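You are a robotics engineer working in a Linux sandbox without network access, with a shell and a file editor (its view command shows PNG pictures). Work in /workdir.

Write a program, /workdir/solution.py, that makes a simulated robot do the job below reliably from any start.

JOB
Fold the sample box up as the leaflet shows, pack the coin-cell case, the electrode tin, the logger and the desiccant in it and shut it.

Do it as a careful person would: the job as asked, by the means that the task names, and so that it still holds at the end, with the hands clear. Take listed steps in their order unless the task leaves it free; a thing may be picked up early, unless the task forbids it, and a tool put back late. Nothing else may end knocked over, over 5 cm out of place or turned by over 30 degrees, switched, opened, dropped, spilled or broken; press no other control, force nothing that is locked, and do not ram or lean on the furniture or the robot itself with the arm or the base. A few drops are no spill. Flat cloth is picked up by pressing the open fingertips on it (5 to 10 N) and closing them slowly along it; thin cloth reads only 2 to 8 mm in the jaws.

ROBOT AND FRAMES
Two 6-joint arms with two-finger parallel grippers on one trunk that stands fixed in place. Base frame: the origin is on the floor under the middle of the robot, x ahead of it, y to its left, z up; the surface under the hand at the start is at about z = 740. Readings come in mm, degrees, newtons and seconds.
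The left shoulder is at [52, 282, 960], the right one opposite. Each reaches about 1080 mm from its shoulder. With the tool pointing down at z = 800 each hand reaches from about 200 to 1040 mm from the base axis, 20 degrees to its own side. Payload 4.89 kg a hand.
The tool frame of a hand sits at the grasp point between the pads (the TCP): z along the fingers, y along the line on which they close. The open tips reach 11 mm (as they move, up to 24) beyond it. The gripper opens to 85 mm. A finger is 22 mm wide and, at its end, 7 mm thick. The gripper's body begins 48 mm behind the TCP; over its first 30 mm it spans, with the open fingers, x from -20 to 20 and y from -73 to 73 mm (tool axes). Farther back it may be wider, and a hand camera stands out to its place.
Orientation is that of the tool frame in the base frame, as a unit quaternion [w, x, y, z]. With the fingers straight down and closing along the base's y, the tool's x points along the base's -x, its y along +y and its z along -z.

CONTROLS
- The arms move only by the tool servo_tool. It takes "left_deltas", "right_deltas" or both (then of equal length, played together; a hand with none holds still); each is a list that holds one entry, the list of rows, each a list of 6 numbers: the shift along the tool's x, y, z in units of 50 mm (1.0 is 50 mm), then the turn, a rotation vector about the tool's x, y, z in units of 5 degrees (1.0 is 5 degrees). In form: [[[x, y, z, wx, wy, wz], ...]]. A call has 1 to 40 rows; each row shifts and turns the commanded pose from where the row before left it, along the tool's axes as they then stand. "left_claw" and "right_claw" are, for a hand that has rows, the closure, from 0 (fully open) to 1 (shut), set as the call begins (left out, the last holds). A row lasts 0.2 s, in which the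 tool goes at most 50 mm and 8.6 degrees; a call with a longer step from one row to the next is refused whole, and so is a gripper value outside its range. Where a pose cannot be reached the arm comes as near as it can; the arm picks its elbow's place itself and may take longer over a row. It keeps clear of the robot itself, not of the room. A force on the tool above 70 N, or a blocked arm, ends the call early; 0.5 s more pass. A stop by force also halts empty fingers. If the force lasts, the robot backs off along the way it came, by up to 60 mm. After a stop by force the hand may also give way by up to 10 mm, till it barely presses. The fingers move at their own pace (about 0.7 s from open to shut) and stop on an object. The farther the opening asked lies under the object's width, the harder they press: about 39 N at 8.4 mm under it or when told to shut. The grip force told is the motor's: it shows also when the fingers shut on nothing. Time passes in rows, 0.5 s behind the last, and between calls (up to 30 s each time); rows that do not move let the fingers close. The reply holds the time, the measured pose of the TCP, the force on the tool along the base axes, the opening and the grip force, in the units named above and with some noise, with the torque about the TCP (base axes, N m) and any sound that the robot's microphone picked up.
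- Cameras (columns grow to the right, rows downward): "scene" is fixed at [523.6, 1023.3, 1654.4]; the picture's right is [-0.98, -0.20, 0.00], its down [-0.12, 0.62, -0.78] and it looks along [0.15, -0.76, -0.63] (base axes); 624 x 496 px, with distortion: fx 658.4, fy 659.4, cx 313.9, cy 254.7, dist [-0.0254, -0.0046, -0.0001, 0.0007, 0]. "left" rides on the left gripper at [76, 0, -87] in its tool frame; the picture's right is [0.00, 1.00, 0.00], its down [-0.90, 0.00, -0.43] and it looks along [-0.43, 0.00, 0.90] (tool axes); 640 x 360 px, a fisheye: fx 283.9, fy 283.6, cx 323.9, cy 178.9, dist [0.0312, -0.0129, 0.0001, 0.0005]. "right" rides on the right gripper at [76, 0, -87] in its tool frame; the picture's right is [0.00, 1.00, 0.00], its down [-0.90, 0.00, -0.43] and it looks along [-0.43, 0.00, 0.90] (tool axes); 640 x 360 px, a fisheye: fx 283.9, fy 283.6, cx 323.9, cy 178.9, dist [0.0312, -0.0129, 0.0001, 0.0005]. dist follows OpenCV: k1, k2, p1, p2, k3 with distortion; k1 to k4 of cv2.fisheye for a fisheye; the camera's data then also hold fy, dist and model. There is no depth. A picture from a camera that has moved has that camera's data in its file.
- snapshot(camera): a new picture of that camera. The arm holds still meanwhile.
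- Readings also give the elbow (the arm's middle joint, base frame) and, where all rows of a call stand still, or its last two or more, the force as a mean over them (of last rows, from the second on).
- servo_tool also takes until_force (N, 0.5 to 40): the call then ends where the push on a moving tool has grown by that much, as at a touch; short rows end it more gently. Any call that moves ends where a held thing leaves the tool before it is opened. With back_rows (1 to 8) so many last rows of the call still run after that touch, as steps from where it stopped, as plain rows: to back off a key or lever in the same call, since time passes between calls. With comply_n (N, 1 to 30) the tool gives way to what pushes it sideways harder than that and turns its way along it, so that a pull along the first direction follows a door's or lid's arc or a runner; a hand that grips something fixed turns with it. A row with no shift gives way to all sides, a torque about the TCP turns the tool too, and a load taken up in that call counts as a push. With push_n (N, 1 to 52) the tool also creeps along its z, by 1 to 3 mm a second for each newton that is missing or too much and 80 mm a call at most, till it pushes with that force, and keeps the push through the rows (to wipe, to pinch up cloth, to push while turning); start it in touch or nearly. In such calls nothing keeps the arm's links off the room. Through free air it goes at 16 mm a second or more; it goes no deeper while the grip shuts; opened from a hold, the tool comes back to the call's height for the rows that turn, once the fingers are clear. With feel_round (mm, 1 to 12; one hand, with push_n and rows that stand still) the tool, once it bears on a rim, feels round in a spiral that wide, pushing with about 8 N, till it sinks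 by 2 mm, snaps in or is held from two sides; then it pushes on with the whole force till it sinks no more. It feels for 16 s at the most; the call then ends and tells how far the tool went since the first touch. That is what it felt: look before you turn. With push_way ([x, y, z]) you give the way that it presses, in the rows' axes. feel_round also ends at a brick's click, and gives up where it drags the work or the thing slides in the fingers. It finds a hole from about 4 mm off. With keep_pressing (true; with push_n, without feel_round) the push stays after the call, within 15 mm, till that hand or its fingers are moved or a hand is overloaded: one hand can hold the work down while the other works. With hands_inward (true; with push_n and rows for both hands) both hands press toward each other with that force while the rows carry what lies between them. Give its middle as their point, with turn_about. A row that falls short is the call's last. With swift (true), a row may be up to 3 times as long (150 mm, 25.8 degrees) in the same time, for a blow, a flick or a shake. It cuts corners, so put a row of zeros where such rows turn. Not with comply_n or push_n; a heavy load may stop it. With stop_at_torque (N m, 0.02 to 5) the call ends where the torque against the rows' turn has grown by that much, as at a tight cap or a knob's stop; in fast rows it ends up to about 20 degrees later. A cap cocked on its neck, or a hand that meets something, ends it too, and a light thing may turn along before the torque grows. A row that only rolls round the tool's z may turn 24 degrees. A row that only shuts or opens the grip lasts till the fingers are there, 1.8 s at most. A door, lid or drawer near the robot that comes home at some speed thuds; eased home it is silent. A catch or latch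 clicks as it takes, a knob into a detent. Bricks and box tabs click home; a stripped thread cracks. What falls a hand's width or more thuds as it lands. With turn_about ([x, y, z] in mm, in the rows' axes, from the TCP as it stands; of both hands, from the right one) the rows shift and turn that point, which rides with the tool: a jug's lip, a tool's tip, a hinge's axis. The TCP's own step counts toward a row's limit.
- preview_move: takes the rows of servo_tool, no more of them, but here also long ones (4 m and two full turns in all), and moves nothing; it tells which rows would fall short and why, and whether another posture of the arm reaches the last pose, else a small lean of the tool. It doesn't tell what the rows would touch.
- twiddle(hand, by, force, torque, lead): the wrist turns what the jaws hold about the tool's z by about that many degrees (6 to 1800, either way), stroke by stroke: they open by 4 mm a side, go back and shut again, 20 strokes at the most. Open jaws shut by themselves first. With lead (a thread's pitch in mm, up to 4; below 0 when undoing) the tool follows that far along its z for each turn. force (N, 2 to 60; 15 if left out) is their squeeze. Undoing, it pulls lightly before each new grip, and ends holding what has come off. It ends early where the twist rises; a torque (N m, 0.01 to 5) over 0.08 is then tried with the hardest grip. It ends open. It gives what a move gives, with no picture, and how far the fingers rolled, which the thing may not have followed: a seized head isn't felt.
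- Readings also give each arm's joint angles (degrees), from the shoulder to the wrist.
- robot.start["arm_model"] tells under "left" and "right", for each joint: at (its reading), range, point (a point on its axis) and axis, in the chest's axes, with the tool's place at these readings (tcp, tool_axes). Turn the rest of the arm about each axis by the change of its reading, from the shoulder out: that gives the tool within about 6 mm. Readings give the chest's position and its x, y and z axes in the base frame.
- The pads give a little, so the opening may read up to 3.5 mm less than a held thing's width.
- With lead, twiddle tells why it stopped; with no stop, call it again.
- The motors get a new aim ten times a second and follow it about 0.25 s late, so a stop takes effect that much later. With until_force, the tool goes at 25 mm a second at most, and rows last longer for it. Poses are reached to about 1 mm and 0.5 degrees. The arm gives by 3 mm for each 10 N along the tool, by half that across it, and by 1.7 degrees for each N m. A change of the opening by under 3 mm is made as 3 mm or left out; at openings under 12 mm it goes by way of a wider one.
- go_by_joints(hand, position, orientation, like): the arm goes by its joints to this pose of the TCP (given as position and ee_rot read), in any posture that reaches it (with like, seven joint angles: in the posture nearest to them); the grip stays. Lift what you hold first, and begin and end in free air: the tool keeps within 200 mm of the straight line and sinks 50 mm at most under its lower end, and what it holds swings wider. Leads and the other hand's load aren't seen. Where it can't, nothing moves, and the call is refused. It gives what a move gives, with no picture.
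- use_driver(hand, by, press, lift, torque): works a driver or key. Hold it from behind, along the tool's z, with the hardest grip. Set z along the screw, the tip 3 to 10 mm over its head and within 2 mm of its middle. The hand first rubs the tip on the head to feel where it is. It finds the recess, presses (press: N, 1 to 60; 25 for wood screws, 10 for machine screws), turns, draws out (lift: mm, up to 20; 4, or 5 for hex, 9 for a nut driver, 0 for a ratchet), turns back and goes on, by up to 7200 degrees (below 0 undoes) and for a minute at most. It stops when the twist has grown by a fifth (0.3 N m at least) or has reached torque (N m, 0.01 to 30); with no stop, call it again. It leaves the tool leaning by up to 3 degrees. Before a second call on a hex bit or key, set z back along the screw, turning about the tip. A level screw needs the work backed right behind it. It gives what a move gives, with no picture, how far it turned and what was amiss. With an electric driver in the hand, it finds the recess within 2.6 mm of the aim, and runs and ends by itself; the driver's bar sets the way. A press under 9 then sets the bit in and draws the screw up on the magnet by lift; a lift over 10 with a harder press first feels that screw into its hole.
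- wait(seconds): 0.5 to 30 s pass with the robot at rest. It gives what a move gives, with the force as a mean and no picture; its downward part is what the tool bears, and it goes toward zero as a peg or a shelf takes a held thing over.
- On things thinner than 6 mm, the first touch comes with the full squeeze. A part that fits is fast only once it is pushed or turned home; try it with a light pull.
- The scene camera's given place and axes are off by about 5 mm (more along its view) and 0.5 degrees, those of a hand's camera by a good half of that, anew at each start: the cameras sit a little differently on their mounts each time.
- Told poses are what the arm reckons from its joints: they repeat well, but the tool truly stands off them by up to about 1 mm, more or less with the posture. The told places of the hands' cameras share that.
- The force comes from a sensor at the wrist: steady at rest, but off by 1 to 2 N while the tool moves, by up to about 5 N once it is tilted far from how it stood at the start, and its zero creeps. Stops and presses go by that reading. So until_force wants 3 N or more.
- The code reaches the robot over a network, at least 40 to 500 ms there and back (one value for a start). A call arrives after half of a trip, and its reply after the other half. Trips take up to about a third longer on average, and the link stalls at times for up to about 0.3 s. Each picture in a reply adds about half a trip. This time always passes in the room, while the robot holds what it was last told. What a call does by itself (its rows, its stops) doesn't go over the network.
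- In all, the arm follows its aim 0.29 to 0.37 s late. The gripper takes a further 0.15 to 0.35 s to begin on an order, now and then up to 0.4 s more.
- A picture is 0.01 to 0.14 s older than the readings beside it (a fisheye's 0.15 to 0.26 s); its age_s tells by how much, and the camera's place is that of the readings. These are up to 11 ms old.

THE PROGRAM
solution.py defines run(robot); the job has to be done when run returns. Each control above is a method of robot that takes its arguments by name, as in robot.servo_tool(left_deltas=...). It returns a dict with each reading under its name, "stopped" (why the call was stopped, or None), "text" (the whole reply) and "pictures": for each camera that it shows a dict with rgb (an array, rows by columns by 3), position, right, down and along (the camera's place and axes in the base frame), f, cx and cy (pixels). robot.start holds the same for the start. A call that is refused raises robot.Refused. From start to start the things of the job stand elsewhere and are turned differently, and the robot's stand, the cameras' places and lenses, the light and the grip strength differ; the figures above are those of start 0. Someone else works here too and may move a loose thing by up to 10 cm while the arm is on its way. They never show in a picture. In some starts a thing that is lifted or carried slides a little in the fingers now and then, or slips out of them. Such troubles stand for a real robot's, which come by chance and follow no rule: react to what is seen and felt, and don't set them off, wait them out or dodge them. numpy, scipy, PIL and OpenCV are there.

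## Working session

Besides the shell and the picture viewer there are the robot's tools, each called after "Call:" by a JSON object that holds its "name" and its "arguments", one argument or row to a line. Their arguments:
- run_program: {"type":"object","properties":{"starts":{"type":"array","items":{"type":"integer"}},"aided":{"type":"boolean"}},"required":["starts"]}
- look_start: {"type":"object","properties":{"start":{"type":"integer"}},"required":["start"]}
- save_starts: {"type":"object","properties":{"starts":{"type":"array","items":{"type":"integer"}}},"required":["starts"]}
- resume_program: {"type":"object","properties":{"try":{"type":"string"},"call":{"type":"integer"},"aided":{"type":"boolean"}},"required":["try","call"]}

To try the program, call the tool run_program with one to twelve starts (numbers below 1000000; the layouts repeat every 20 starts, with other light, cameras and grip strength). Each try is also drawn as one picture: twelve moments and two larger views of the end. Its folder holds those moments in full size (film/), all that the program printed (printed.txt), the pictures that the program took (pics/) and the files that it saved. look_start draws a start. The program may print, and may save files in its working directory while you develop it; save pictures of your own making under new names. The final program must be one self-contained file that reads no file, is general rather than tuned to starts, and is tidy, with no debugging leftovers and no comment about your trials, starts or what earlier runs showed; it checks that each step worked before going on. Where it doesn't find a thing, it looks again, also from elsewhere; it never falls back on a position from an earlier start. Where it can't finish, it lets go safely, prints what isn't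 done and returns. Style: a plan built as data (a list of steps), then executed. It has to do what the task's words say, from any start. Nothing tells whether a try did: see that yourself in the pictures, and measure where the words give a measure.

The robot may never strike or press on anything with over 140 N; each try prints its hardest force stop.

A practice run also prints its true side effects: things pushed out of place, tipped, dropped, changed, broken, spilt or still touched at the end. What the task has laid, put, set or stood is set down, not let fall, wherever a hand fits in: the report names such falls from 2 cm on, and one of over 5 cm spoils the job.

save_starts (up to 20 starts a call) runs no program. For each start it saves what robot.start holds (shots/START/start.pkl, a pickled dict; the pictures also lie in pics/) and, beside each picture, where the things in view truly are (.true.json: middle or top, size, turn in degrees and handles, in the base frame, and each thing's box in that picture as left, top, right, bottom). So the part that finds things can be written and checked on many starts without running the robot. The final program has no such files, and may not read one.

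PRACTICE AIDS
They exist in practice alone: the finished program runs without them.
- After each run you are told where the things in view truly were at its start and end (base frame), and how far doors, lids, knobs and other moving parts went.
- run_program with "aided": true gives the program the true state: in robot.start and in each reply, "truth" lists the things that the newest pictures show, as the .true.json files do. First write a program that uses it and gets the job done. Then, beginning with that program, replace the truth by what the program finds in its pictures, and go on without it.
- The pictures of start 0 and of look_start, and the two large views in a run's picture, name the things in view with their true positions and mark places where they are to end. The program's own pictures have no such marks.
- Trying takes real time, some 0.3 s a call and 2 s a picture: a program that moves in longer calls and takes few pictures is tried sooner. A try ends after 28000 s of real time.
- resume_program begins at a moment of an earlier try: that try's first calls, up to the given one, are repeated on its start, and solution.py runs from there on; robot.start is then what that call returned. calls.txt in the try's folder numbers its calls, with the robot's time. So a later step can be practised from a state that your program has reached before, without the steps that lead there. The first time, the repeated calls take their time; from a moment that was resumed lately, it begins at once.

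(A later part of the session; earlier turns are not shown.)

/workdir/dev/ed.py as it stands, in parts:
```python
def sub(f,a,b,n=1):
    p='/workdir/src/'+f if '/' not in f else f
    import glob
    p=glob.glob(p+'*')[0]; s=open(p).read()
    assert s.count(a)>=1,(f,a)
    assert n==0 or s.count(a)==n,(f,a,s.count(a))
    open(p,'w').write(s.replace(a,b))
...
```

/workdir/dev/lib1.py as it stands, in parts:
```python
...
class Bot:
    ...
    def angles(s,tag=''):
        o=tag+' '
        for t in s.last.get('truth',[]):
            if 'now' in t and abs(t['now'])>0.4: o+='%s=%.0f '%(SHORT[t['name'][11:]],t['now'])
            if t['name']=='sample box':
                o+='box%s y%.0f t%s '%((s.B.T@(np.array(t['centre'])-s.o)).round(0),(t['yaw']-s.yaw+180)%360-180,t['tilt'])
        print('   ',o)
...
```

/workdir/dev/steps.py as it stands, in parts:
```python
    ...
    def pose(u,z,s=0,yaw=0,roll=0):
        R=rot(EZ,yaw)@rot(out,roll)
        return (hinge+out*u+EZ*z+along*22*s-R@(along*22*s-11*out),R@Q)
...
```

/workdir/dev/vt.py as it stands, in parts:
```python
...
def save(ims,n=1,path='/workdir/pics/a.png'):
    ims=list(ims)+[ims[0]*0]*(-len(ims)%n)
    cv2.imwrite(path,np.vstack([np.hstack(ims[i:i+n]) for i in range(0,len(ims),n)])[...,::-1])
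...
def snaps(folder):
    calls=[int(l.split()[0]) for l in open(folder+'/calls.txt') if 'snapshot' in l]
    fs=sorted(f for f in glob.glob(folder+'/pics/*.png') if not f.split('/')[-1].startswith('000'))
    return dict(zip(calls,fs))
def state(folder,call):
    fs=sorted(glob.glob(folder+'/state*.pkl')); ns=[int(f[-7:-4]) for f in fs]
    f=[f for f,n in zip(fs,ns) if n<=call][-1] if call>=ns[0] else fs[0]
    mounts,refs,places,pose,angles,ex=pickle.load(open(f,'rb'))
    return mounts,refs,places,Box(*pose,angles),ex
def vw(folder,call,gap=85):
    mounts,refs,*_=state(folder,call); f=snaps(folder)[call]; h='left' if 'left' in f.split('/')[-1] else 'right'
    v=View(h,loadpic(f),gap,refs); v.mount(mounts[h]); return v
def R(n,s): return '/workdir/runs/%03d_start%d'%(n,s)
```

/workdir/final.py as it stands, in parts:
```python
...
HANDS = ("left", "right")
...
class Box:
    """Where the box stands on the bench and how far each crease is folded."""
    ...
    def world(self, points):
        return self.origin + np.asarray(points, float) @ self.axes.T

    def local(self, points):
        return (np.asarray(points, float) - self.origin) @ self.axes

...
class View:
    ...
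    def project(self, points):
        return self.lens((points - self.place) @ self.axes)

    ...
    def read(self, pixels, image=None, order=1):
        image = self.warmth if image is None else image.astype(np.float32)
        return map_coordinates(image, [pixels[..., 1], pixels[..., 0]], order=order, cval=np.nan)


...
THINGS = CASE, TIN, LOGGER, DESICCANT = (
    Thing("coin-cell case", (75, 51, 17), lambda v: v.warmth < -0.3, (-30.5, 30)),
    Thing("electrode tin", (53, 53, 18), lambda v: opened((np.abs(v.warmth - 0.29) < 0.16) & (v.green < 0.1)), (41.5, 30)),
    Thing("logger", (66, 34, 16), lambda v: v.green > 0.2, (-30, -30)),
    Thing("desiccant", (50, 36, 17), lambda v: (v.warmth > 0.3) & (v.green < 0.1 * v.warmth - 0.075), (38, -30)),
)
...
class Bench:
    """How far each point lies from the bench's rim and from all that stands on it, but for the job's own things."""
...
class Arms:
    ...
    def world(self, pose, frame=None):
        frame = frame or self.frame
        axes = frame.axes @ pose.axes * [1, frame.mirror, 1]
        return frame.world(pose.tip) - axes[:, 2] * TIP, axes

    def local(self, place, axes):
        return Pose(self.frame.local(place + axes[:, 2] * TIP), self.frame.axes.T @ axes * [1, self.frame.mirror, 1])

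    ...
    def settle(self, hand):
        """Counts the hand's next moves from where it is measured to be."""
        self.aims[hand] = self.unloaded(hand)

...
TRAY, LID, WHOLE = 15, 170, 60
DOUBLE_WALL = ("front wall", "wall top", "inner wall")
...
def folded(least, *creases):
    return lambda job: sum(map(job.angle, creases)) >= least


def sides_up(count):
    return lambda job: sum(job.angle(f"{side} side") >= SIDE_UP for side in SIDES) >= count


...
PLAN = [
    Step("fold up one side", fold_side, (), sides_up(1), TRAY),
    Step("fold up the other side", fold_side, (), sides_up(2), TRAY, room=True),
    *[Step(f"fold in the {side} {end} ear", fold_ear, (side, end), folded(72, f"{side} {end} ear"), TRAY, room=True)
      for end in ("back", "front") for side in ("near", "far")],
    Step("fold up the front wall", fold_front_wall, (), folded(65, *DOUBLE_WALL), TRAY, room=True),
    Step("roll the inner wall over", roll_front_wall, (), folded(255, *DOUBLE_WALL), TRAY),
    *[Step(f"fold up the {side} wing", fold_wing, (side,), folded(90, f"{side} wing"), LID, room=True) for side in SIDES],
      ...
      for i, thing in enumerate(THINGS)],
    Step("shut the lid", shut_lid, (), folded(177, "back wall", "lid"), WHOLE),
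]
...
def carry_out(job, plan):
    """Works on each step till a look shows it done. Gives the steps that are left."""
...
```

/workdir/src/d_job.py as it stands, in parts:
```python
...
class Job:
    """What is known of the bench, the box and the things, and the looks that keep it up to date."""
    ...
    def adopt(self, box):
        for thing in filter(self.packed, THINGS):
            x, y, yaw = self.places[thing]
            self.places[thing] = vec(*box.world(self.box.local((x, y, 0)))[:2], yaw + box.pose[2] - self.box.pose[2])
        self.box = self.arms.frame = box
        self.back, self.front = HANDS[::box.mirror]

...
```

```bash
cd /workdir; sed -n 101,134p runs/041_start80/log.txt | cut -c1-330; echo; for d in runs/0{35,36,37,38,39,40,41}_*; do [ -f $d/log.txt ] && echo "$d $(awk '/STEP roll/{f=1} /STEP fold up the far wing/{f=0} f' $d/log.txt | grep -E 'click|look|TROUBLE' | sed -E 's/.*look [0-9]+ t[0-9]+ \[[^]]*\] //; s/\| true.*//; s/.*! //; s/ +/ /g' | cut -c1-70 | tr '\n' ';')"; done
```

```text
STEP roll the inner wall over 154
   m155 hold_down:1010 |r [-0.9 24.9 90.9] e[-0.9 -0.1  0.9] F[0.  0.3 0.9] g70 box[1.6 0.1] y0 NBE=87 FBE=88 NS=89 FS=88 NFE=87 FFE=85 IW=1 FW=48 WT=33 
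   confirm 156 q0.90
   m157 hold_down:1013 |r [ 1.2 24.6 -3. ] e[ 1.2 -0.4 11. ] F[-2.7 -0.5 22.9] g75 box[1.6 0.1] y0 FBE=88 NBE=87 FS=88 NS=89 NFE=87 FFE=85 FW=48 WT=33 IW=1 
   m158 roll_front_wall:1132 |l [  -1.  -158.4   61.6] e[-1.  -0.2  1.1] F[-1.9  0.9 -1.6] g44 box[1.6 0.1] y0 IW=1 WT=33 FBE=88 NBE=87 FW=48 FS=88 NS=89 NFE=87 FFE=85 
   m159 roll_front_wall:1134 |l [ -0.1 -83.1  57.5] e[-0.1  0.1  0. ] F[-2.3 -0.4 -1.5] g44 box[1.6 0.1] y0 WT=39 IW=2 FW=90 NFE=90 FFE=90 NBE=87 FBE=88 NS=89 FS=87 
   m160 roll_front_wall:1136 |l [ -0.  -80.6  49.1] e[-0.   0.6  1. ] F[-1.9  0.8  2.5] g45 box[1.6 0.1] y0 WT=58 IW=6 FW=90 NFE=90 FFE=90 NBE=87 FBE=88 NS=89 FS=87 
   m161 roll_front_wall:1136 |l [  0.1 -78.   41. ] e[ 0.1 -0.5  1.4] F[-1.9 -2.1  3.3] g44 box[1.6 0.1] y0 WT=78 FW=90 IW=9 NFE=90 FFE=92 FBE=88 NBE=87 NS=89 FS=88 
   m162 roll_front_wall:1136 |l [  0.3 -68.5  21.3] e[0.3 0.7 1.7] F[-0.6  0.5  4.7] g44 box[1.6 0.1] y0 WT=98 IW=25 FW=90 NFE=90 FFE=91 FBE=88 NBE=87 FS=90 NS=90 
   m163 roll_front_wall:1137 |l [ -0.4 -78.8  15.1] e[-0.4  1.3 -0.1] F[-2.   3.1  1.7] g24 box[1.6 0.1] y0 WT=97 FW=90 IW=60 NFE=90 FFE=90 FBE=88 NBE=87 FS=90 NS=90 
   m164 roll_front_wall:1138 |l [ -0.4 -85.6  20.4] e[-0.4  0.4 -2.6] F[ 1.2  0.8 -6.8] g13 box[ 1.6 -1.9] y0 WT=71 IW=104 FW=90 NFE=90 FFE=90 FBE=88 NBE=87 FS=90 NS=90 
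   m165 roll_front_wall:1141 |l [  0.9 -86.2  15.7] e[ 0.9 -0.6 12.7] F[-5.5 -5.  25.2] g11 box[ 1.6 -0.9] y0 IW=108 FW=90 WT=70 NFE=90 FFE=90 FBE=88 NBE=87 NS=90 FS=90 
   m166 roll_front_wall:1142 |l [ -0.4 -85.3  69.4] e[-0.4  0.3 -0.6] F[-0.2  0.3 -0.9] g30 box[ 1.6 -0.9] y0 WT=70 IW=107 FW=90 FBE=88 NBE=87 NFE=90 FFE=90 FS=90 NS=90 
   m167 roll_front_wall:1147 |l [ -0.7 -84.9  54.9] e[-0.7  0.7 11.9] F[-9.7 -1.7 28. ] g0 box[ 1.6 -0.9] y0 WT=70 IW=107 FW=90 NFE=90 FFE=90 FBE=88 NBE=87 NS=90 FS=90 
   m168 roll_front_wall:1148 |l [ -0.  -85.1  68.8] e[-0.   0.5 -1.2] F[-0.3  0.4 -0.7] g0 box[ 1.6 -0.9] y0 WT=70 IW=107 FW=90 FBE=88 NBE=87 NFE=90 FFE=90 FS=90 NS=90 
   m169 roll_front_wall:1147 |l [-46.1 -84.4  54.8] e[-0.1  1.2 11.8] F[-6.5 -2.4 24.9] g0 box[ 1.6 -0.9] y0 NFE=90 WT=70 IW=107 FW=90 FBE=88 NBE=87 NS=90 FS=90 FFE=90 
   m170 roll_front_wall:1148 |l [-46.5 -84.5  69.8] e[-0.5  1.1 -0.2] F[ 0.1  0.3 -0.4] g0 box[ 1.6 -0.9] y0 WT=70 NFE=90 FBE=88 NBE=87 IW=107 FW=90 FS=90 NS=90 FFE=90 
   m171 roll_front_wall:1147 |l [ 45.9 -84.3  55. ] e[-0.1  1.3 12. ] F[-9.6 -1.8 26.3] g0 box[ 1.6 -0.9] y0 WT=70 FFE=90 IW=107 FW=90 NBE=87 FBE=88 NS=90 FS=90 NFE=90 
   m172 roll_front_wall:1148 |l [ 45.9 -84.4  69.2] e[-0.1  1.2 -0.8] F[ 0.   0.2 -0.8] g0 box[ 1.6 -0.9] y0 WT=70 FFE=90 FBE=88 IW=107 NBE=87 FW=90 FS=90 NS=90 NFE=90 
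   m173 roll_front_wall:1149 |l [ 45.8 -84.8  99.3] e[-0.2  0.8 -0.7] F[-0.2  0.1 -0.4] g20 box[ 1.6 -0.9] y0 FBE=88 NBE=87 WT=70 FS=90 NS=90 FFE=90 IW=107 FW=90 NFE=90 
   ! 174 stopped in row 4 (right hand): the held thing left the tool; the commanded pose is now the measured one
  look 179 t312 [696.3  39.9 178.1] q0.98 FW=90/90 WT=89/70 IW=90/107 | true box[ 1.6 -0.2] y-0 FBE=88 IW=107 WT=70 NBE=87 FW=90 NFE=90 NS=90 FFE=90 FS=90 
  look 184 t316 [696.5  39.6 178. ] q0.93  | true box[ 1.5 -0.5] y-0 FBE=88 IW=107 WT=70 NBE=87 FW=90 NFE=90 NS=90 FFE=90 FS=90 
STEP fold up the far wing 184
   m185 hold_down:1010 |l [-12.1 212.6  90.5] e[-0.1  0.6  0.5] F[-0.7  0.6 -0.5] g46 box[ 1.5 -0.5] y-0 NBE=87 FBE=88 NS=90 FS=90 WT=70 
   confirm 186 q0.94
   m187 hold_down:1013 |l [-11.3 211.6   3. ] e[ 0.7 -0.4 17. ] F[-6.  -3.7 32.6] g50 box[ 1.5 -0.5] y-0 NBE=87 FBE=88 NS=90 FS=90 IW=107 
   m188 pry:1044 |r [142.  255.2  15. ] e[-0.5 -0.9  1. ] F[ 0.6 -0.1  0.6] g30 box[ 1.5 -0.5] y-0 NBE=87 FBE=88 NS=90 FS=90 
   m189 pry:1048 |r [133.1 258.2   0.6] e[6.6 2.1 2.1] F[19.4  2.9  0.7] g30 box[1.5 0.5] y-1 FWG=1 NBE=87 FBE=88 NS=90 FS=90 
   m190 fold_wing:1159 |r [ 80.9 267.4  28.2] e[ 1.3 -0.6 -0.1] F[ 5.7 -2.9  0.4] g30 box[3.9 0.5] y-1 FWG=110 NBE=87 FBE=88 NS=90 FS=90 IW=106 
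   m191 fold_wing:1160 |r [ 58.7 267.3  11.1] e[ 0.1 -0.7  1.5] F[ 1.9 -2.5  3.8] g0 box[3.9 0.5] y-1 FWG=164 NBE=87 FBE=88 NS=90 FS=90 IW=106 
   m192 fold_wing:1161 |r [117.  267.7  88.8] e[ 1.  -0.3 -1.2] F[-0.9 -0.4  0.7] g12 box[3.9 0.5] y-1 FWG=95 NBE=87 FBE=88 NS=90 FS=90 IW=105 
   ! 193 stopped in row 5 (left hand): the held thing left the tool; the commanded pose is now the measured one
  look 198 t347 [698.4  39.4 177.1] q0.72 FWG=96/95 | true box[ 1.5 -0.7] y-0 FWG=95 FBE=88 IW=63 WT=52 NBE=87 FW=52 NFE=87 NS=90 FFE=86 FS=89 

runs/036_start30 138 heard: click, click;q0.98 FW=90/89 WT=77/91 IW=99/88 ;q0.97 ;
runs/036_start31 153 heard: click, click;q0.98 FW=90/89 WT=73/89 IW=104/90 ;q0.98 ;
runs/036_start32 151 heard: click, click;q0.99 FW=89/89 WT=79/89 IW=97/90 ;q0.89 ;
runs/036_start33 151 heard: click, click;q0.97 FW=90/89 WT=81/89 IW=96/90 ;q0.96 ;
runs/036_start36 138 heard: click, click;q0.98 FW=90/89 WT=73/88 IW=103/91 ;q0.97 ;
runs/038_start40 165 heard: click, click;q0.97 FW=89/89 WT=89/89 IW=88/90 ;q0.97 ;
runs/038_start41 139 heard: click, click;q0.98 FW=89/89 WT=89/91 IW=89/88 ;q0.97 ;
runs/038_start42 138 heard: click, click;q0.99 FW=90/89 WT=89/92 IW=88/88 ;q0.99 ;
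runs/038_start43 154 heard: click, click;q0.98 FW=88/89 WT=89/90 IW=88/89 ;q0.98 ;
runs/038_start44 139 heard: click, click;q0.97 FW=88/89 WT=89/87 IW=89/92 ;q0.97 ;
runs/038_start45 
runs/038_start46 
runs/038_start47 q0.90 FW=47/50 WT=48/54 IW=61/52 ;158 heard: click, click;q0.99 FW=89/89 WT=89/92 IW=89/87 ;q0.98 ;
runs/039_start48  TROUBLE 137 Trouble("the inner wall didn't come flat against the fron;q0.94 FW=53/52 WT=48/54 IW=65/59 ;156 heard: click, click;q0.99 FW=89/89 WT=89/90 IW=88/89 ;q0.97 ;
runs/039_start49 181 heard: click, click;q0.99 FW=89/89 WT=89/89 IW=89/91 ;q0.98 ;
runs/039_start54 137 heard: click, click;q0.98 FW=89/89 WT=89/88 IW=89/91 ;q0.98 ;
runs/039_start55 137 heard: click, click;q0.99 FW=89/89 WT=89/89 IW=89/90 ;q0.99 ;
runs/039_start57 181 heard: click, click;q0.93 FW=88/89 WT=89/89 IW=88/90 ;q0.97 ;
runs/039_start58 153 heard: click, click;q0.99 FW=89/89 WT=89/88 IW=89/91 ;q0.99 ;
runs/039_start59 177 heard: click, click;q0.98 FW=90/89 WT=89/88 IW=88/92 ;q0.95 ;
runs/039_start65 163 heard: click, click;q0.98 FW=90/89 WT=89/88 IW=89/92 ;q0.96 ;
runs/039_start66 165 heard: click, click;q0.97 FW=89/89 WT=89/88 IW=88/91 ;q0.98 ;
runs/040_start50 138 heard: click, click;q0.98 FW=89/89 WT=89/91 IW=89/89 ;q0.97 ;
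runs/040_start51 154 heard: click, click;q0.98 FW=89/89 WT=89/90 IW=89/90 ;q0.97 ;
runs/040_start52 155 heard: click, click;q0.99 FW=89/89 WT=89/91 IW=89/88 ;q0.98 ;
runs/040_start53 155 heard: click, click;q0.97 FW=89/89 WT=89/88 IW=89/91 ;q0.96 ;
runs/040_start56 139 heard: click, click;q0.95 FW=89/89 WT=89/90 IW=89/90 ;q0.97 ;
runs/040_start60 165 heard: click, click;q0.98 FW=88/89 WT=89/88 IW=89/92 ;q0.98 ;
runs/040_start61 138 heard: click, click;q0.98 FW=89/89 WT=89/91 IW=88/88 ;q0.98 ;
runs/040_start63 155 heard: click, click;q0.98 FW=90/89 WT=89/88 IW=89/91 ;q0.97 ;
runs/040_start67  TROUBLE 137 Trouble("the inner wall didn't come flat against the fron;q0.95 FW=52/52 WT=48/54 IW=53/45 ;154 heard: click, click;q0.95 FW=90/89 WT=89/90 IW=88/89 ;q0.96 ;
runs/040_start79  TROUBLE 175 Trouble("the inner wall didn't come flat against the fron;q0.97 FW=52/51 WT=48/54 IW=42/35 ;194 heard: click, click;q0.98 FW=90/89 WT=89/89 IW=88/91 ;q0.97 ;
runs/041_start80 q0.98 FW=90/90 WT=89/70 IW=90/107 ;q0.93 ;
runs/041_start81 137 heard: click, click;q0.94 FW=88/90 WT=89/92 IW=88/87 ;q0.97 ;
runs/041_start82 140 heard: click, click;q0.90 FW=89/90 WT=89/86 IW=89/94 ;q0.93 ;
runs/041_start84 137 heard: click, click;q0.96 FW=90/89 WT=89/89 IW=88/90 ;q0.84 ;
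runs/041_start86 175 heard: click, click;q0.98 FW=90/89 WT=89/88 IW=89/91 ;q0.97 ;
runs/041_start90 137 heard: click, click;q0.99 FW=89/89 WT=89/90 IW=90/90 ;q0.98 ;
runs/041_start94 137 heard: click, click;q0.98 FW=89/89 WT=89/88 IW=89/91 ;q0.98 ;
runs/041_start97 181 heard: click, click;q0.98 FW=89/89 WT=89/90 IW=89/89 ;q0.98 ;
```

```bash
cd /workdir; for d in runs/0{38,39,40,41}_*; do [ -f $d/log.txt ] && { echo "$d"; awk '/STEP roll/{f=1} /STEP fold up the far wing/{f=0} f' $d/log.txt | grep -E 'roll_front_wall' | python3 -c "
import sys,re
rows=[l for l in sys.stdin]
ls=sorted({int(re.search(r'wall:(\d+)',l).group(1)) for l in rows})
if not ls: sys.exit()
b=ls[0]
o=''
for l in rows:
    n=int(re.search(r'wall:(\d+)',l).group(1))-b
    if n in (5,6,9) :
        g=re.search(r' g(\d+)',l).group(1); F=re.search(r'F\[([^]]*)\]',l).group(1).split(); t=re.search(r'\|[lr] \[([^]]*)\]',l).group(1).split()
        a={k:(re.search(' '+k+r'=(-?\d+)',l) or [0,'?'])[1] for k in ('FW','WT','IW')}
        o+=' | %d g%s z%s Fy%s Fz%s %s/%s/%s'%(n,g,t[2],F[1],F[2],a['FW'],a['WT'],a['IW'])
print('   ',o)
"; }; done
```

```text
runs/038_start40
     | 5 g24 z16. Fy1.7 Fz2.2 90/98/60 | 6 g10 z21.2 Fy-5.8 Fz-6.5 90/70/110 | 9 g30 z70. Fy-0.6 Fz-0.1 90/80/99
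runs/038_start41
     | 5 g22 z15. Fy3.8 Fz1.1 89/97/62 | 6 g9 z19.5 Fy-0.8 Fz-8.6 90/70/110 | 9 g30 z69.7 Fy0. Fz-0.3 90/75/104
runs/038_start42
     | 5 g23 z15.4 Fy3.4 Fz-0.1 90/97/61 | 6 g9 z20.3 Fy-3.5 Fz-4.8 90/71/109 | 9 g30 z68.7 Fy0. Fz0.2 90/80/99
runs/038_start43
     | 5 g24 z16.1 Fy2.6 Fz2.8 90/98/60 | 6 g9 z21. Fy-2.1 Fz-6.2 90/71/109 | 9 g30 z70.1 Fy0. Fz-0.1 90/81/98
runs/038_start44
     | 5 g24 z14. Fy-0.4 Fz0. 90/97/60 | 6 g9 z19.7 Fy-3.4 Fz-8.2 90/72/109 | 9 g30 z69.5 Fy-0.3 Fz-0.2 90/76/103
runs/038_start45
runs/038_start46
runs/038_start47
     | 5 g23 z15.9 Fy4.5 Fz0.9 90/97/60 | 6 g15 z19.8 Fy-0.4 Fz-7.6 89/75/96 | 9 g30 z68.9 Fy0.2 Fz-0.9 51/54/52 | 5 g24 z14.3 Fy-0.6 Fz-0.1 88/73/86 | 6 g10 z20.3 Fy-1.7 Fz-9. 90/70/110 | 9 g30 z70.6 Fy0.2 Fz-0.6 90/80/99
runs/039_start48
     | 5 g24 z15.7 Fy4.3 Fz1.9 90/98/60 | 6 g13 z20.1 Fy1.2 Fz-7. 89/71/103 | 5 g22 z15. Fy3.1 Fz0. 88/67/94 | 6 g9 z19.3 Fy2.3 Fz-11.4 90/69/111 | 9 g9 z15.1 Fy-5.7 Fz27.7 90/71/109
runs/039_start49
     | 5 g23 z16.2 Fy3.7 Fz0.7 90/97/60 | 6 g10 z21. Fy-2.5 Fz-6.4 90/72/109 | 9 g10 z17.6 Fy-4. Fz31.8 90/81/99
runs/039_start54
     | 5 g23 z16.6 Fy4.8 Fz4.4 90/98/60 | 6 g9 z21.1 Fy-0.9 Fz-4.1 90/71/109 | 9 g10 z19.8 Fy-2.6 Fz35.2 90/81/100
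runs/039_start55
     | 5 g24 z15.7 Fy2.9 Fz1. 90/97/60 | 6 g9 z20.9 Fy0.4 Fz-6.1 90/71/109 | 9 g9 z14.5 Fy-2.7 Fz24.6 90/81/99
runs/039_start57
     | 5 g23 z16.7 Fy6.5 Fz0.5 90/97/60 | 6 g10 z21.4 Fy0.8 Fz-5.5 90/71/109 | 9 g10 z12.1 Fy-2.5 Fz20.9 90/82/99
runs/039_start58
     | 5 g23 z16.8 Fy0.8 Fz2.6 90/97/60 | 6 g9 z21.1 Fy-2.4 Fz-5.1 90/72/109 | 9 g9 z19.4 Fy-2.7 Fz35.1 90/82/99
runs/039_start59
     | 5 g22 z15.5 Fy-0.5 Fz0.4 89/96/63 | 6 g9 z20.1 Fy-1.2 Fz-8.3 90/69/111 | 9 g9 z18.8 Fy-5.2 Fz28.5 90/69/111
runs/039_start65
     | 5 g23 z16.1 Fy6.7 Fz1.1 90/97/60 | 6 g9 z20.6 Fy-0.5 Fz-5.9 90/71/109 | 9 g10 z19.3 Fy-4.4 Fz32.2 90/80/100
runs/039_start66
     | 5 g23 z17.1 Fy0.2 Fz6.6 90/98/60 | 6 g9 z19.9 Fy-3.7 Fz-5.5 90/72/108 | 9 g9 z15.8 Fy-5.3 Fz24.4 90/80/100
runs/040_start50
     | 5 g23 z16. Fy3.8 Fz1.1 90/97/60 | 6 g13 z20.8 Fy-2.5 Fz-4.7 90/71/104 | 9 g10 z19. Fy-6.1 Fz38.1 90/81/99
runs/040_start51
     | 5 g24 z15.5 Fy-3.5 Fz2. 90/97/60 | 6 g9 z21.1 Fy-6.1 Fz-6.9 90/70/110 | 9 g10 z19. Fy-5.8 Fz31.2 90/81/100
runs/040_start52
     | 5 g23 z17.3 Fy0.6 Fz4.8 90/98/59 | 6 g12 z21.5 Fy-2.4 Fz-6.2 90/70/104 | 9 g11 z13.1 Fy-3.9 Fz20.7 90/70/108
runs/040_start53
     | 5 g23 z15. Fy3. Fz-1. 89/96/62 | 6 g10 z19.8 Fy2.7 Fz-10. 90/70/110 | 9 g10 z18.5 Fy-2.2 Fz34.7 90/80/100
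runs/040_start56
     | 5 g24 z15.5 Fy-1.1 Fz1.5 90/97/60 | 6 g9 z19.8 Fy-2.3 Fz-5.3 90/71/109 | 9 g9 z19.5 Fy-4.6 Fz38.2 90/74/107
runs/040_start60
     | 5 g24 z16. Fy2.5 Fz2.4 90/98/60 | 6 g9 z20.7 Fy-2. Fz-6.7 90/71/109 | 9 g10 z19.4 Fy-4. Fz32.5 90/80/100
runs/040_start61
     | 5 g22 z17.7 Fy-2.8 Fz4.1 89/97/63 | 6 g9 z19.4 Fy0.2 Fz-10.6 90/69/111 | 9 g9 z18. Fy-3.5 Fz37.9 90/80/100
runs/040_start63
     | 5 g23 z17.2 Fy5.1 Fz4.3 90/98/60 | 6 g9 z21.7 Fy0.2 Fz-5.2 90/71/109 | 9 g9 z21.5 Fy-4.2 Fz38.2 90/72/108
runs/040_start67
     | 5 g24 z16. Fy3.1 Fz4.1 90/98/60 | 6 g18 z19.8 Fy5.2 Fz-6.4 89/84/82 | 5 g22 z15. Fy2.7 Fz-0.6 88/75/85 | 6 g9 z19.6 Fy0.8 Fz-10.1 90/71/109 | 9 g9 z15.8 Fy-1.2 Fz27.9 90/81/100
runs/040_start79
     | 5 g23 z17.9 Fy3.7 Fz5.8 90/98/59 | 6 g20 z19.6 Fy9.6 Fz-6.3 89/93/68 | 5 g22 z14.4 Fy2.1 Fz0.2 89/86/76 | 6 g9 z17.5 Fy3.1 Fz-8.8 90/70/110 | 9 g10 z15.9 Fy-2.6 Fz30.1 90/76/105
runs/041_start80
     | 5 g24 z15.1 Fy3.1 Fz1.7 90/97/60 | 6 g13 z20.4 Fy0.8 Fz-6.8 90/71/104 | 9 g11 z15.7 Fy-5. Fz25.2 90/70/108
runs/041_start81
     | 5 g23 z15.8 Fy1.4 Fz2.7 90/97/60 | 6 g11 z20.7 Fy-6.4 Fz-5.9 90/70/108 | 9 g10 z19.2 Fy-5.2 Fz42.2 90/81/100
runs/041_start82
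     | 5 g22 z15.9 Fy1.6 Fz3.7 89/96/64 | 6 g9 z20.4 Fy2.5 Fz-8.3 90/72/109 | 9 g9 z18.6 Fy-4.1 Fz31.9 90/75/106
runs/041_start84
     | 5 g24 z14.8 Fy1.4 Fz-0.7 90/97/61 | 6 g9 z20. Fy-0.7 Fz-8.5 90/71/110 | 9 g9 z14.7 Fy-4.1 Fz21.5 90/81/100
runs/041_start86
     | 5 g23 z16.5 Fy3.3 Fz3.8 90/98/60 | 6 g9 z20.3 Fy-2. Fz-5.7 90/71/109 | 9 g10 z16.9 Fy-4.5 Fz26.7 90/81/99
runs/041_start90
     | 5 g24 z15.3 Fy-0.7 Fz0. 90/98/60 | 6 g9 z20.3 Fy-4.3 Fz-8.9 90/71/109 | 9 g10 z15.5 Fy-3.2 Fz28.9 90/82/98
runs/041_start94
     | 5 g24 z14.6 Fy-1.1 Fz0.4 90/97/60 | 6 g9 z19.6 Fy-3.9 Fz-6.6 90/72/108 | 9 g9 z18.7 Fy-3.3 Fz34.3 90/81/100
runs/041_start97
     | 5 g23 z15.6 Fy2.5 Fz0.2 90/97/60 | 6 g9 z20.8 Fy-2.1 Fz-8.2 90/71/109 | 9 g9 z13.2 Fy-4.2 Fz22.6 90/82/98
```

```bash
cd /workdir; cat dev/build.sh; cat dev/ed.py; cat dev/vt.py; ls runs/041_start80 | head -50; sed -n 170,180p runs/041_start80/calls.txt | cut -c1-150
```

```text
cd /workdir/src; cat a_base.py b_vision.py c_arms.py d_job.py e_folds.py f_plan.py > ../final.py; cp ../final.py ../solution.py
[ "$1" = final ] || { for f in aid.py "$@"; do cat ../dev/$f >> ../solution.py; done; }
cd ..; python3 -m pyflakes final.py 2>/dev/null; python3 -c "import runpy; runpy.run_path('final.py')"; wc -l final.py
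def sub(f,a,b,n=1):
    p='/workdir/src/'+f if '/' not in f else f
    import glob
    p=glob.glob(p+'*')[0]; s=open(p).read()
    assert s.count(a)>=1,(f,a)
    assert n==0 or s.count(a)==n,(f,a,s.count(a))
    open(p,'w').write(s.replace(a,b))
def between(f,a,z,b):
    import glob
    p=glob.glob('/workdir/src/'+f+'*')[0]; s=open(p).read(); i=s.index(a); j=s.index(z,i+1) if z else len(s)
    open(p,'w').write(s[:i]+b+s[j:])
import json,pickle,time,sys,glob
from PIL import Image
src=''.join(open('/workdir/src/'+f).read() for f in ('a_base.py','b_vision.py','c_arms.py','d_job.py','e_folds.py','f_plan.py'))
exec(compile(src,'src','exec'))
np.set_printoptions(suppress=True,precision=2,linewidth=200)
def loadpic(path):
    p=json.load(open(path[:-4]+'.json')); p['rgb']=np.array(Image.open(path).convert('RGB')); return p
def draw(view,box,scale=2):
    im=cv2.resize(view.picture['rgb'],None,fx=scale,fy=scale,interpolation=cv2.INTER_CUBIC)
    bad=cv2.resize(np.isnan(view.warmth).astype(np.uint8),None,fx=scale,fy=scale)>0
    im[bad]=im[bad]//2+np.array([60,0,60],np.uint8)
    e=Edges(view,box,4); fr=box.frames(); px=view.project(e.points(fr)); er=e.errors(fr)
    for p,r,a in zip(px,er,e.across):
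        q=(p+.5)*scale-.5; t=q-a*r*scale*5
        cv2.line(im,tuple((q*16).astype(int)),tuple((t*16).astype(int)),(255,0,0),1,cv2.LINE_AA,4); cv2.circle(im,tuple((q*16).astype(int)),12,(0,255,0),-1,8,4)
    return im
def save(ims,n=1,path='/workdir/pics/a.png'):
    ims=list(ims)+[ims[0]*0]*(-len(ims)%n)
    cv2.imwrite(path,np.vstack([np.hstack(ims[i:i+n]) for i in range(0,len(ims),n)])[...,::-1])
def runviews(folder,gaps=None,refs=None,sel=None):
    refs={} if refs is None else refs; out=[]
    fs=sorted(f for f in glob.glob(folder+'/pics/*.png') if 'scene' not in f and not f.split('/')[-1].startswith('000'))
    for i,f in enumerate(fs):
        if sel is None or i in sel: out.append(View('left' if 'left' in f.split('/')[-1] else 'right',loadpic(f),gaps[i] if gaps else 85,refs))
    return out
P=json.load(open('/workdir/dev/trueposes.json'))
def snaps(folder):
    calls=[int(l.split()[0]) for l in open(folder+'/calls.txt') if 'snapshot' in l]
    fs=sorted(f for f in glob.glob(folder+'/pics/*.png') if not f.split('/')[-1].startswith('000'))
    return dict(zip(calls,fs))
def state(folder,call):
    fs=sorted(glob.glob(folder+'/state*.pkl')); ns=[int(f[-7:-4]) for f in fs]
    f=[f for f,n in zip(fs,ns) if n<=call][-1] if call>=ns[0] else fs[0]
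    mounts,refs,places,pose,angles,ex=pickle.load(open(f,'rb'))
    return mounts,refs,places,Box(*pose,angles),ex
def vw(folder,call,gap=85):
    mounts,refs,*_=state(folder,call); f=snaps(folder)[call]; h='left' if 'left' in f.split('/')[-1] else 'right'
    v=View(h,loadpic(f),gap,refs); v.mount(mounts[h]); return v
def R(n,s): return '/workdir/runs/%03d_start%d'%(n,s)
calls.txt
film
film.png
log.txt
pics
printed.txt
solution.py
state021.pkl
state036.pkl
state048.pkl
state063.pkl
state075.pkl
state091.pkl
state103.pkl
state115.pkl
state128.pkl
state141.pkl
state154.pkl
state179.pkl
state184.pkl
state198.pkl
state212.pkl
state225.pkl
state240.pkl
state245.pkl
state257.pkl
state281.pkl
state294.pkl
state310.pkl
state323.pkl
state333.pkl
state346.pkl
state395.pkl
state416.pkl
state443.pkl
state472.pkl
state481.pkl
truth.jsonl
170 300.1 s servo_tool
171 302.4 s servo_tool
172 303.2 s servo_tool
173 304.6 s servo_tool
174 306.0 s servo_tool
175 307.2 s servo_tool
176 308.3 s servo_tool
177 311.5 s servo_tool
178 311.6 s snapshot
179 311.7 s snapshot
180 313.5 s servo_tool
```

```bash
cd /workdir; cat > dev/mkres.py <<'EOF'
"""usage: mkres.py RUN START CALL FIRSTSTEP [LASTSTEP] -> dev/res.py"""
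import sys,os,base64,zlib
os.chdir('/workdir/dev'); exec(open('vt.py').read())
n,s,call=map(int,sys.argv[1:4]); first=sys.argv[4]; last=sys.argv[5] if len(sys.argv)>5 else 'shut the lid'
F=R(n,s); mounts,refs,places,box,ex=state(F,call)
m0,r0,p0,b0,_=state(F,0); calls=sorted(snaps(F))[:8]
T={t.name:t for t in THINGS}
bench=Bench([vw(F,c) for c in calls],b0,{T[k]:v for k,v in p0.items()})
st=dict(mounts={k:v.tolist() for k,v in mounts.items()},refs={k:v.tolist() for k,v in refs.items()},places={k:v.tolist() for k,v in places.items()},pose=box.pose.tolist(),angles={k:float(v) for k,v in box.angles.items()})
mp=base64.b64encode(zlib.compress(np.clip(bench.map,-120,120).astype(np.int8).tobytes())).decode()
open('res.py','w').write(f'''

def _run(robot):
    import base64,zlib
    st={st!r}
    job=Job(robot); _J[0]=job; _N[0]={call}
    job.mounts={{k:np.array(v) for k,v in st['mounts'].items()}}; job.references={{k:np.array(v,np.float32) for k,v in st['refs'].items()}}
    job.box=Box(*st['pose'],st['angles']); job.adopt(job.box)
    job.places={{t:np.array(st['places'][t.name]) for t in THINGS if t.name in st['places']}}
    job.bench=Bench.__new__(Bench); job.bench.map=np.frombuffer(zlib.decompress(base64.b64decode({mp!r})),np.int8).reshape({bench.map.shape}).astype(float)
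    names=[s.name for s in PLAN]; i,j=names.index({first!r}),names.index({last!r})
    job.arms.clicks=2*(i>names.index('roll the inner wall over'))
    for h in HANDS: job.arms.settle(h)
    _hook(job)
    left=carry_out(job,PLAN[i:j+1])
    print('left',[s.name for s in left])
def _hook(job): pass
''')
EOF
python3 - <<'EOF'
exec(open('/workdir/dev/ed.py').read())
sub('f_','''def sides_up(count):''','''def clicked_home(job):
    return job.arms.clicks >= 2 and folded(255, *DOUBLE_WALL)(job)


def sides_up(count):''')
sub('f_','(), folded(255, *DOUBLE_WALL), TRAY)','(), clicked_home, TRAY)')
EOF
python3 dev/mkres.py 41 80 173 "roll the inner wall over" "roll the inner wall over"
echo "def _hook(job): job.expected={'front wall': 89, 'wall top': 89, 'inner wall': 90}" >> dev/res.py
bash dev/build.sh res.py
```

```text
1346 final.py
```

Call:
{"name": "resume_program", "arguments": {
  "try": "041_start80",
  "call": 173,
  "aided": true
}}

```text
start 80: the program ran to its end; ended at 343 s after 27 calls; force stops 0; side effects: none; picture: runs/042_start80/film.png
truly, at the start (base frame, mm): sample box middle [658.0, 31.0, 741.0], turned 172.0 degrees; coin-cell case middle [860.0, -405.0, 748.0], turned -54.0 degrees; sample box inside top [657.0, 29.0, 743.0], turned 172.0 degrees; electrode tin middle [744.0, -360.0, 749.0], turned 150.0 degrees; logger middle [619.0, 370.0, 748.0], turned 14.0 degrees; desiccant middle [927.0, 316.0, 748.0], turned -140.0 degrees; sample box left lid wing middle [725.0, -208.0, 741.0], turned to 0.0 degrees (shut 90.0, open 0.0); sample box lid flap middle [612.0, -295.0, 741.0], turned to 0.0 degrees (shut 90.0, open 0.0); sample box lid middle [627.0, -191.0, 741.0], turned to 0.0 degrees (shut 90.0,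 open 0.0); sample box right lid wing middle [528.0, -181.0, 741.0], turned to 0.0 degrees (shut 90.0, open 0.0); sample box left back ear middle [750.0, -97.0, 741.0], turned to 0.0 degrees (shut 90.0, open 0.0); sample box back wall middle [642.0, -83.0, 741.0], turned to -0.0 degrees (shut 90.0, open 0.0); sample box inner wall middle [681.0, 201.0, 741.0], turned to -0.0 degrees (shut 90.0, open 0.0); sample box wall top middle [678.0, 173.0, 741.0], turned to -0.0 degrees (shut 90.0, open 0.0); sample box right back ear middle [534.0, -67.0, 741.0], turned to 0.0 degrees (shut 90.0, open 0.0); sample box front wall middle [674.0, 145.0, 741.0], turned to -0.0 degrees (shut 90.0, open 0.0)
truly, at the end (base frame, mm): sample box middle [697.0, 39.0, 741.0], turned 178.0 degrees; coin-cell case middle [860.0, -405.0, 748.0], turned -54.0 degrees; sample box inside top [697.0, 37.0, 743.0], turned 178.0 degrees; electrode tin middle [741.0, -381.0, 749.0], turned 149.0 degrees; logger middle [619.0, 370.0, 748.0], turned 14.0 degrees; desiccant middle [927.0, 316.0, 748.0], turned -140.0 degrees; sample box wall top middle [700.0, 125.0, 793.0], turned to 87.3 degrees (shut 90.0, open 0.0); sample box lid middle [690.0, -185.0, 741.0], turned to -0.0 degrees (shut 90.0, open 0.0); sample box front wall middle [700.0, 128.0, 767.0], turned to 89.4 degrees (shut 90.0, open 0.0); sample box right front ear middle [645.0, 127.0, 767.0], turned to 89.6 degrees (shut 90.0, open 0.0); sample box inner wall middle [700.0, 121.0, 768.0], turned to 91.9 degrees (shut 90.0, open 0.0); sample box right lid wing middle [590.0, -185.0, 742.0], turned to 0.1 degrees (shut 90.0, open 0.0); sample box lid flap middle [686.0, -290.0, 742.0], turned to 0.0 degrees (shut 90.0, open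 0.0); sample box right back ear middle [639.0, -47.0, 767.0], turned to 86.9 degrees (shut 90.0, open 0.0); sample box back wall middle [693.0, -76.0, 741.0], turned to 0.0 degrees (shut 90.0, open 0.0); sample box left lid wing middle [789.0, -192.0, 742.0], turned to 0.1 degrees (shut 90.0, open 0.0)
truly, parts that move: sample box left lid wing turns from 90 (shut) to 0 (open) degrees: 0 at the start, 0 to 0.1 on the way, 0.1 at the end; sample box lid flap turns from 90 (shut) to 0 (open) degrees: 0 at the start, 0 to 0 on the way, 0 at the end; sample box lid turns from 90 (shut) to 0 (open) degrees: 0 at the start, -0.2 to 0 on the way, -0 at the end; sample box right lid wing turns from 90 (shut) to 0 (open) degrees: 0 at the start, 0 to 0.1 on the way, 0.1 at the end; sample box left back ear turns from 90 (shut) to 0 (open) degrees: 0 at the start, -60.9 to 155.4 on the way, 87.7 at the end; sample box back wall turns from 90 (shut) to 0 (open) degrees: -0 at the start, -0 to 1.1 on the way, 0 at the end; sample box inner wall turns from 90 (shut) to 0 (open) degrees: -0 at the start, -0 to 109.7 on the way, 91.9 at the end; sample box wall top turns from 90 (shut) to 0 (open) degrees: -0 at the start, -0 to 98.1 on the way, 87.3 at the end
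left []
```

```bash
cd /workdir; cut -c1-260 runs/042_start80/log.txt
```

```text
   ! 174 stopped in row 5 (right hand): the held thing left the tool; the commanded pose is now the measured one
  look 179 t311 [696.4  40.  178. ] q0.98 FW=90/90 WT=89/70 IW=90/107 | true box[ 1.6 -0. ] y-0 FBE=88 NBE=87 WT=70 FS=90 NS=90 FFE=90 IW=107 FW=90 NFE=90 
STEP roll the inner wall over 179
   m180 hold_down:1010 |r [-0.4 24.8 90.9] e[-0.4 -0.2  0.9] F[0.6 0.5 0.8] g70 box[ 1.6 -0. ] y-0 NBE=87 FBE=88 NS=90 FS=90 WT=70 IW=107 FW=90 NFE=90 FFE=90 
   confirm 181 q0.98
   m182 hold_down:1013 |r [ 0.8 24.3 -3.1] e[ 0.8 -0.7 10.9] F[-3.9  1.8 23.5] g75 box[ 1.6 -0. ] y-0 FBE=88 NBE=87 FS=90 NS=90 IW=107 FW=90 WT=70 FFE=90 NFE=90 
   m183 roll_front_wall:1132 |l [  -0.5 -158.9   61.6] e[-0.5 -0.7  1.1] F[-1.7  1.5 -1.7] g44 box[ 1.6 -0. ] y-0 NBE=87 FBE=88 NS=90 FS=90 WT=70 FW=90 IW=107 NFE=90 FFE=90 
   m184 roll_front_wall:1134 |l [ -0.3 -83.2  57.2] e[-0.3  0.1 -0.3] F[-2.2  0.8 -2. ] g44 box[ 1.6 -0. ] y-0 WT=70 FW=90 IW=107 NFE=90 FFE=90 NBE=87 FBE=88 NS=90 FS=90 
   m185 roll_front_wall:1136 |l [ -0.4 -81.2  48.2] e[-0.4  0.1  0.1] F[-1.8  0.8 -1.1] g44 box[ 1.6 -0. ] y-0 WT=70 FW=90 IW=107 NFE=90 FFE=90 NBE=87 FBE=88 NS=90 FS=90 
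   m186 roll_front_wall:1136 |l [ -0.4 -77.6  39. ] e[-0.4  0.  -0.6] F[-1.1  0.4 -0.7] g44 box[ 1.6 -0. ] y-0 WT=70 IW=107 FW=90 NFE=90 FFE=90 NBE=87 FBE=88 NS=90 FS=90 
   m187 roll_front_wall:1136 |l [ -0.6 -68.3  19.4] e[-0.6  0.9 -0.2] F[-0.4  0.4 -0.2] g44 box[ 1.6 -0. ] y-0 IW=107 WT=70 FW=90 NFE=90 FFE=90 NBE=87 FBE=88 NS=90 FS=90 
   m188 roll_front_wall:1137 |l [ -0.3 -79.7  15.3] e[-0.3  0.3  0.1] F[-0.2  0.8 -0.3] g22 box[ 1.6 -0. ] y-0 IW=107 FW=90 WT=70 NFE=90 FFE=90 NBE=87 FBE=88 NS=90 FS=90 
   m189 roll_front_wall:1138 |l [ -1.  -84.9  17.3] e[-1.   1.1 -5.7] F[  1.5   5.5 -10.9] g10 box[1.7 1. ] y-0 IW=110 FW=90 WT=70 NFE=90 FFE=90 NBE=87 FBE=88 BW=1 NS=90 FS=90 
   m190 roll_front_wall:1141 |l [ -0.6 -85.   13.7] e[-0.6 -0.2 10.7] F[-11.5  -4.   24. ] g9 box[1.7 1. ] y-0 IW=108 FW=90 WT=72 NFE=90 FFE=90 NBE=87 FBE=88 NS=90 FS=90 
   m191 roll_front_wall:1142 |l [  0.3 -84.6  69.9] e[ 0.3  0.3 -0.1] F[-0.1 -0.1 -0.5] g30 box[1.7 1. ] y-0 WT=74 IW=105 FW=90 NBE=87 FBE=88 NFE=90 FFE=90 NS=90 FS=90 
   ! 192  heard: click, click
   m192 roll_front_wall:1147 |l [ -0.4 -83.5  53.5] e[-0.4  1.4 10.5] F[-8.1  0.4 23.1] g0 box[1.7 1. ] y-0 WT=87 IW=92 FW=90 NFE=90 FFE=90 NBE=87 FBE=88 NS=90 FS=90 
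   m193 roll_front_wall:1148 |l [ -0.4 -84.   69. ] e[-0.4  0.8 -1. ] F[-0.1  0.1 -0.3] g0 box[1.7 1. ] y-0 WT=87 IW=92 FW=89 NBE=87 FBE=88 NFE=90 FFE=90 NS=90 FS=90 
   m194 roll_front_wall:1149 |l [ -0.1 -84.4 100. ] e[-0.1  0.5  0. ] F[-0.3  0.1 -0.2] g20 box[1.7 1. ] y-0 WT=87 NBE=87 FBE=88 NS=90 FS=90 IW=92 FW=89 NFE=90 FFE=90 
   ! 195 stopped in row 4 (right hand): the held thing left the tool; the commanded pose is now the measured one
  look 200 t343 [695.9  39.1 178.1] q0.98 FW=89/89 WT=89/87 IW=90/92 | true box[1.1 0.1] y-0 FBE=88 NBE=87 WT=87 FS=90 NS=90 FFE=90 IW=92 FW=89 NFE=90 
END 343.2
```

```bash
cd /workdir/dev; for s in 81 82 84 86 90 94 97; do echo "== $s"; awk '/STEP pack/{f=1} f' ../runs/041_start$s/log.txt | grep -E "STEP|TROUBLE|SAB|look" | sed -E 's/\| true.*//' | cut -c1-110 | tr '\n' ';' | sed -E 's/ +/ /g; s/t[0-9]+ \[[^]]*\]//g; s/Trouble//g'| cut -c1-1100; echo; done
```

```text
== 81
STEP pack the coin-cell case 213;SAB drop coin-cell case [ 44.3 -103.4] wall at 131 k 153; TROUBLE 221 ('test drop'); look 226  q0.87 ;STEP pack the coin-cell case 226; TROUBLE 266 ('the coin-cell case is not in sight'); look 271  q0.86 ;STEP pack the coin-cell case 271; TROUBLE 311 ('the coin-cell case is not in sight'); look 316  q0.86 ;STEP pack the coin-cell case 316; TROUBLE 356 ('the coin-cell case is not in sight'); look 361  q0.86 ;

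== 82
STEP pack the coin-cell case 214;SAB drop coin-cell case [ 23.3 -68.7] wall at 130 k 112; TROUBLE 222 ('test drop'); look 227  q0.80 ;STEP pack the coin-cell case 227; TROUBLE 267 ('the coin-cell case is not in sight'); look 272  q0.79 ;STEP pack the coin-cell case 272; TROUBLE 312 ('the coin-cell case is not in sight'); look 317  q0.80 ;STEP pack the coin-cell case 317; TROUBLE 357 ('the coin-cell case is not in sight'); look 362  q0.79 ;

== 84
STEP pack the coin-cell case 213;SAB drop coin-cell case [ 12.7 -108.8] wall at 120 k 145; TROUBLE 221 ('test drop'); look 226  q0.92 ;STEP pack the coin-cell case 226; look 242  q0.97 ;STEP pack the electrode tin 242;SAB drop electrode tin [ 10.6 -81.9] wall at 119 k 116; TROUBLE 250 ('test drop'); look 255  q0.94 ;STEP pack the electrode tin 255; TROUBLE 295 ('the electrode tin is not in sight'); look 300  q0.94 ;STEP pack the electrode tin 300; TROUBLE 340 ('the electrode tin is not in sight'); look 345  q0.94 ;STEP pack the electrode tin 345; TROUBLE 385 ('the electrode tin is not in sight'); look 390  q0.94 ;

== 86
STEP pack the coin-cell case 251;SAB drop coin-cell case [33.6 49. ] wall at 120 k 67; TROUBLE 259 ('test drop'); look 264  q0.91 ;STEP pack the coin-cell case 264; TROUBLE 269 ('the fingers met something beside the coin-cell case'); look 274  q0.89 ;STEP pack the coin-cell case 274; look 282  q0.85 ;STEP pack the coin-cell case 282; look 290  q0.83 ;

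== 90
STEP pack the coin-cell case 213;SAB drop coin-cell case [-13.6 -2.3] wall at 129 k 36; TROUBLE 221 ('test drop'); look 226  q0.98 ;STEP pack the coin-cell case 226; look 242  q0.97 ;STEP pack the electrode tin 242;SAB drop electrode tin [ 21.3 -21. ] wall at 123 k 55; TROUBLE 250 ('test drop'); look 255  q0.98 ;STEP pack the electrode tin 255; look 271  q0.96 ;STEP pack the logger 271;SAB drop logger [78.5 41. ] wall at 137 k 130; TROUBLE 279 ('test drop'); look 284  q0.95 ;STEP pack the logger 284; TROUBLE 336 ("the logger doesn't show from close by"); look 341  q0.94 ;STEP pack the logger 341; TROUBLE 385 ("the logger doesn't show from close by"); look 390  q0.95 ;STEP pack the logger 390; TROUBLE 434 ("the logger doesn't show from close by"); look 439  q0.95 ;

== 94
STEP pack the coin-cell case 213;SAB drop coin-cell case [-24.8 7.2] wall at 118 k 23; TROUBLE 221 ('test drop'); look 226  q0.96 ;STEP pack the coin-cell case 226; look 242  q0.96 ;STEP pack the electrode tin 242;SAB drop electrode tin [ 93.9 -64.3] wall at 88 k 108; TROUBLE 250 ('test drop'); look 255  q0.95 ;STEP pack the electrode tin 255; TROUBLE 262 ('stopped in row 10 (right hand): the held thing left the tool; the commanded pose is now; look 267  q0.95 ;STEP pack the electrode tin 267; look 283  q0.96 ;STEP pack the logger 283;SAB drop logger [-32.6 -27.4] wall at 78 k 4; TROUBLE 291 ('test drop'); look 296  q0.96 ;STEP pack the logger 296; TROUBLE 301 ('the fingers met something beside the logger'); look 306  q0.96 ;STEP pack the desiccant 306;SAB drop desiccant [77. 12.9] wall at 69 k 58; TROUBLE 314 ('test drop'); look 319  q0.96 ;STEP pack the desiccant 319; TROUBLE 324 ('the fingers met something beside the desiccant'); look 329  q0.96 ;STEP pack the desiccant 329; TROUBLE 345 ('the fingers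 met something beside the desiccant'); look 350  q0.97 ;STEP pack the desiccant 35

== 97
STEP pack the coin-cell case 257;SAB drop coin-cell case [-53.7 -96.8] wall at 116 k 129; TROUBLE 265 ('test drop'); look 270  q0.92 ;STEP pack the coin-cell case 270; TROUBLE 310 ('the coin-cell case is not in sight'); look 315  q0.92 ;STEP pack the coin-cell case 315; TROUBLE 355 ('the coin-cell case is not in sight'); look 360  q0.93 ;STEP pack the coin-cell case 360; TROUBLE 400 ('the coin-cell case is not in sight'); look 405  q0.92 ;
```

```bash
cd /workdir/dev; cat > x1.py <<'EOF'
exec(open('vt.py').read())
cases=[(81,226,CASE),(82,227,CASE),(84,255,TIN),(86,264,CASE),(90,284,LOGGER),(94,319,DESICCANT),(97,270,CASE)]
if __name__=='__main__':
  ims=[]
  for s,c,t in cases:
    F=R(41,s); box=state(F,c)[3]
    for k in (c-1,c):
        v=vw(F,k); p=v.project(box.world((0,-20,20))).astype(int)
        im=np.pad(v.picture['rgb'],((150,150),(150,150),(0,0)))[p[1]+150-120:p[1]+150+120,p[0]+150-140:p[0]+150+140]
        ims.append(cv2.resize(im,None,fx=1.4,fy=1.4,interpolation=cv2.INTER_CUBIC))
    for l in open(F+'/truth.jsonl'):
        j=json.loads(l)
        if j[0]==c and t.name in j[2]: print(s,t.name,box.local(j[2][t.name][:3]))
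  save(ims,4)
EOF
python3 x1.py
```

```text
81 coin-cell case [  49.41 -114.74   25.  ]
82 coin-cell case [ 25.46 -57.48  28.  ]
84 electrode tin [  9.03 -70.06  29.  ]
86 coin-cell case [35.81 49.34 11.  ]
90 logger [59.61 40.51 47.  ]
94 desiccant [ 51.85 -50.68  11.  ]
97 coin-cell case [ -45.27 -108.39   25.  ]
```

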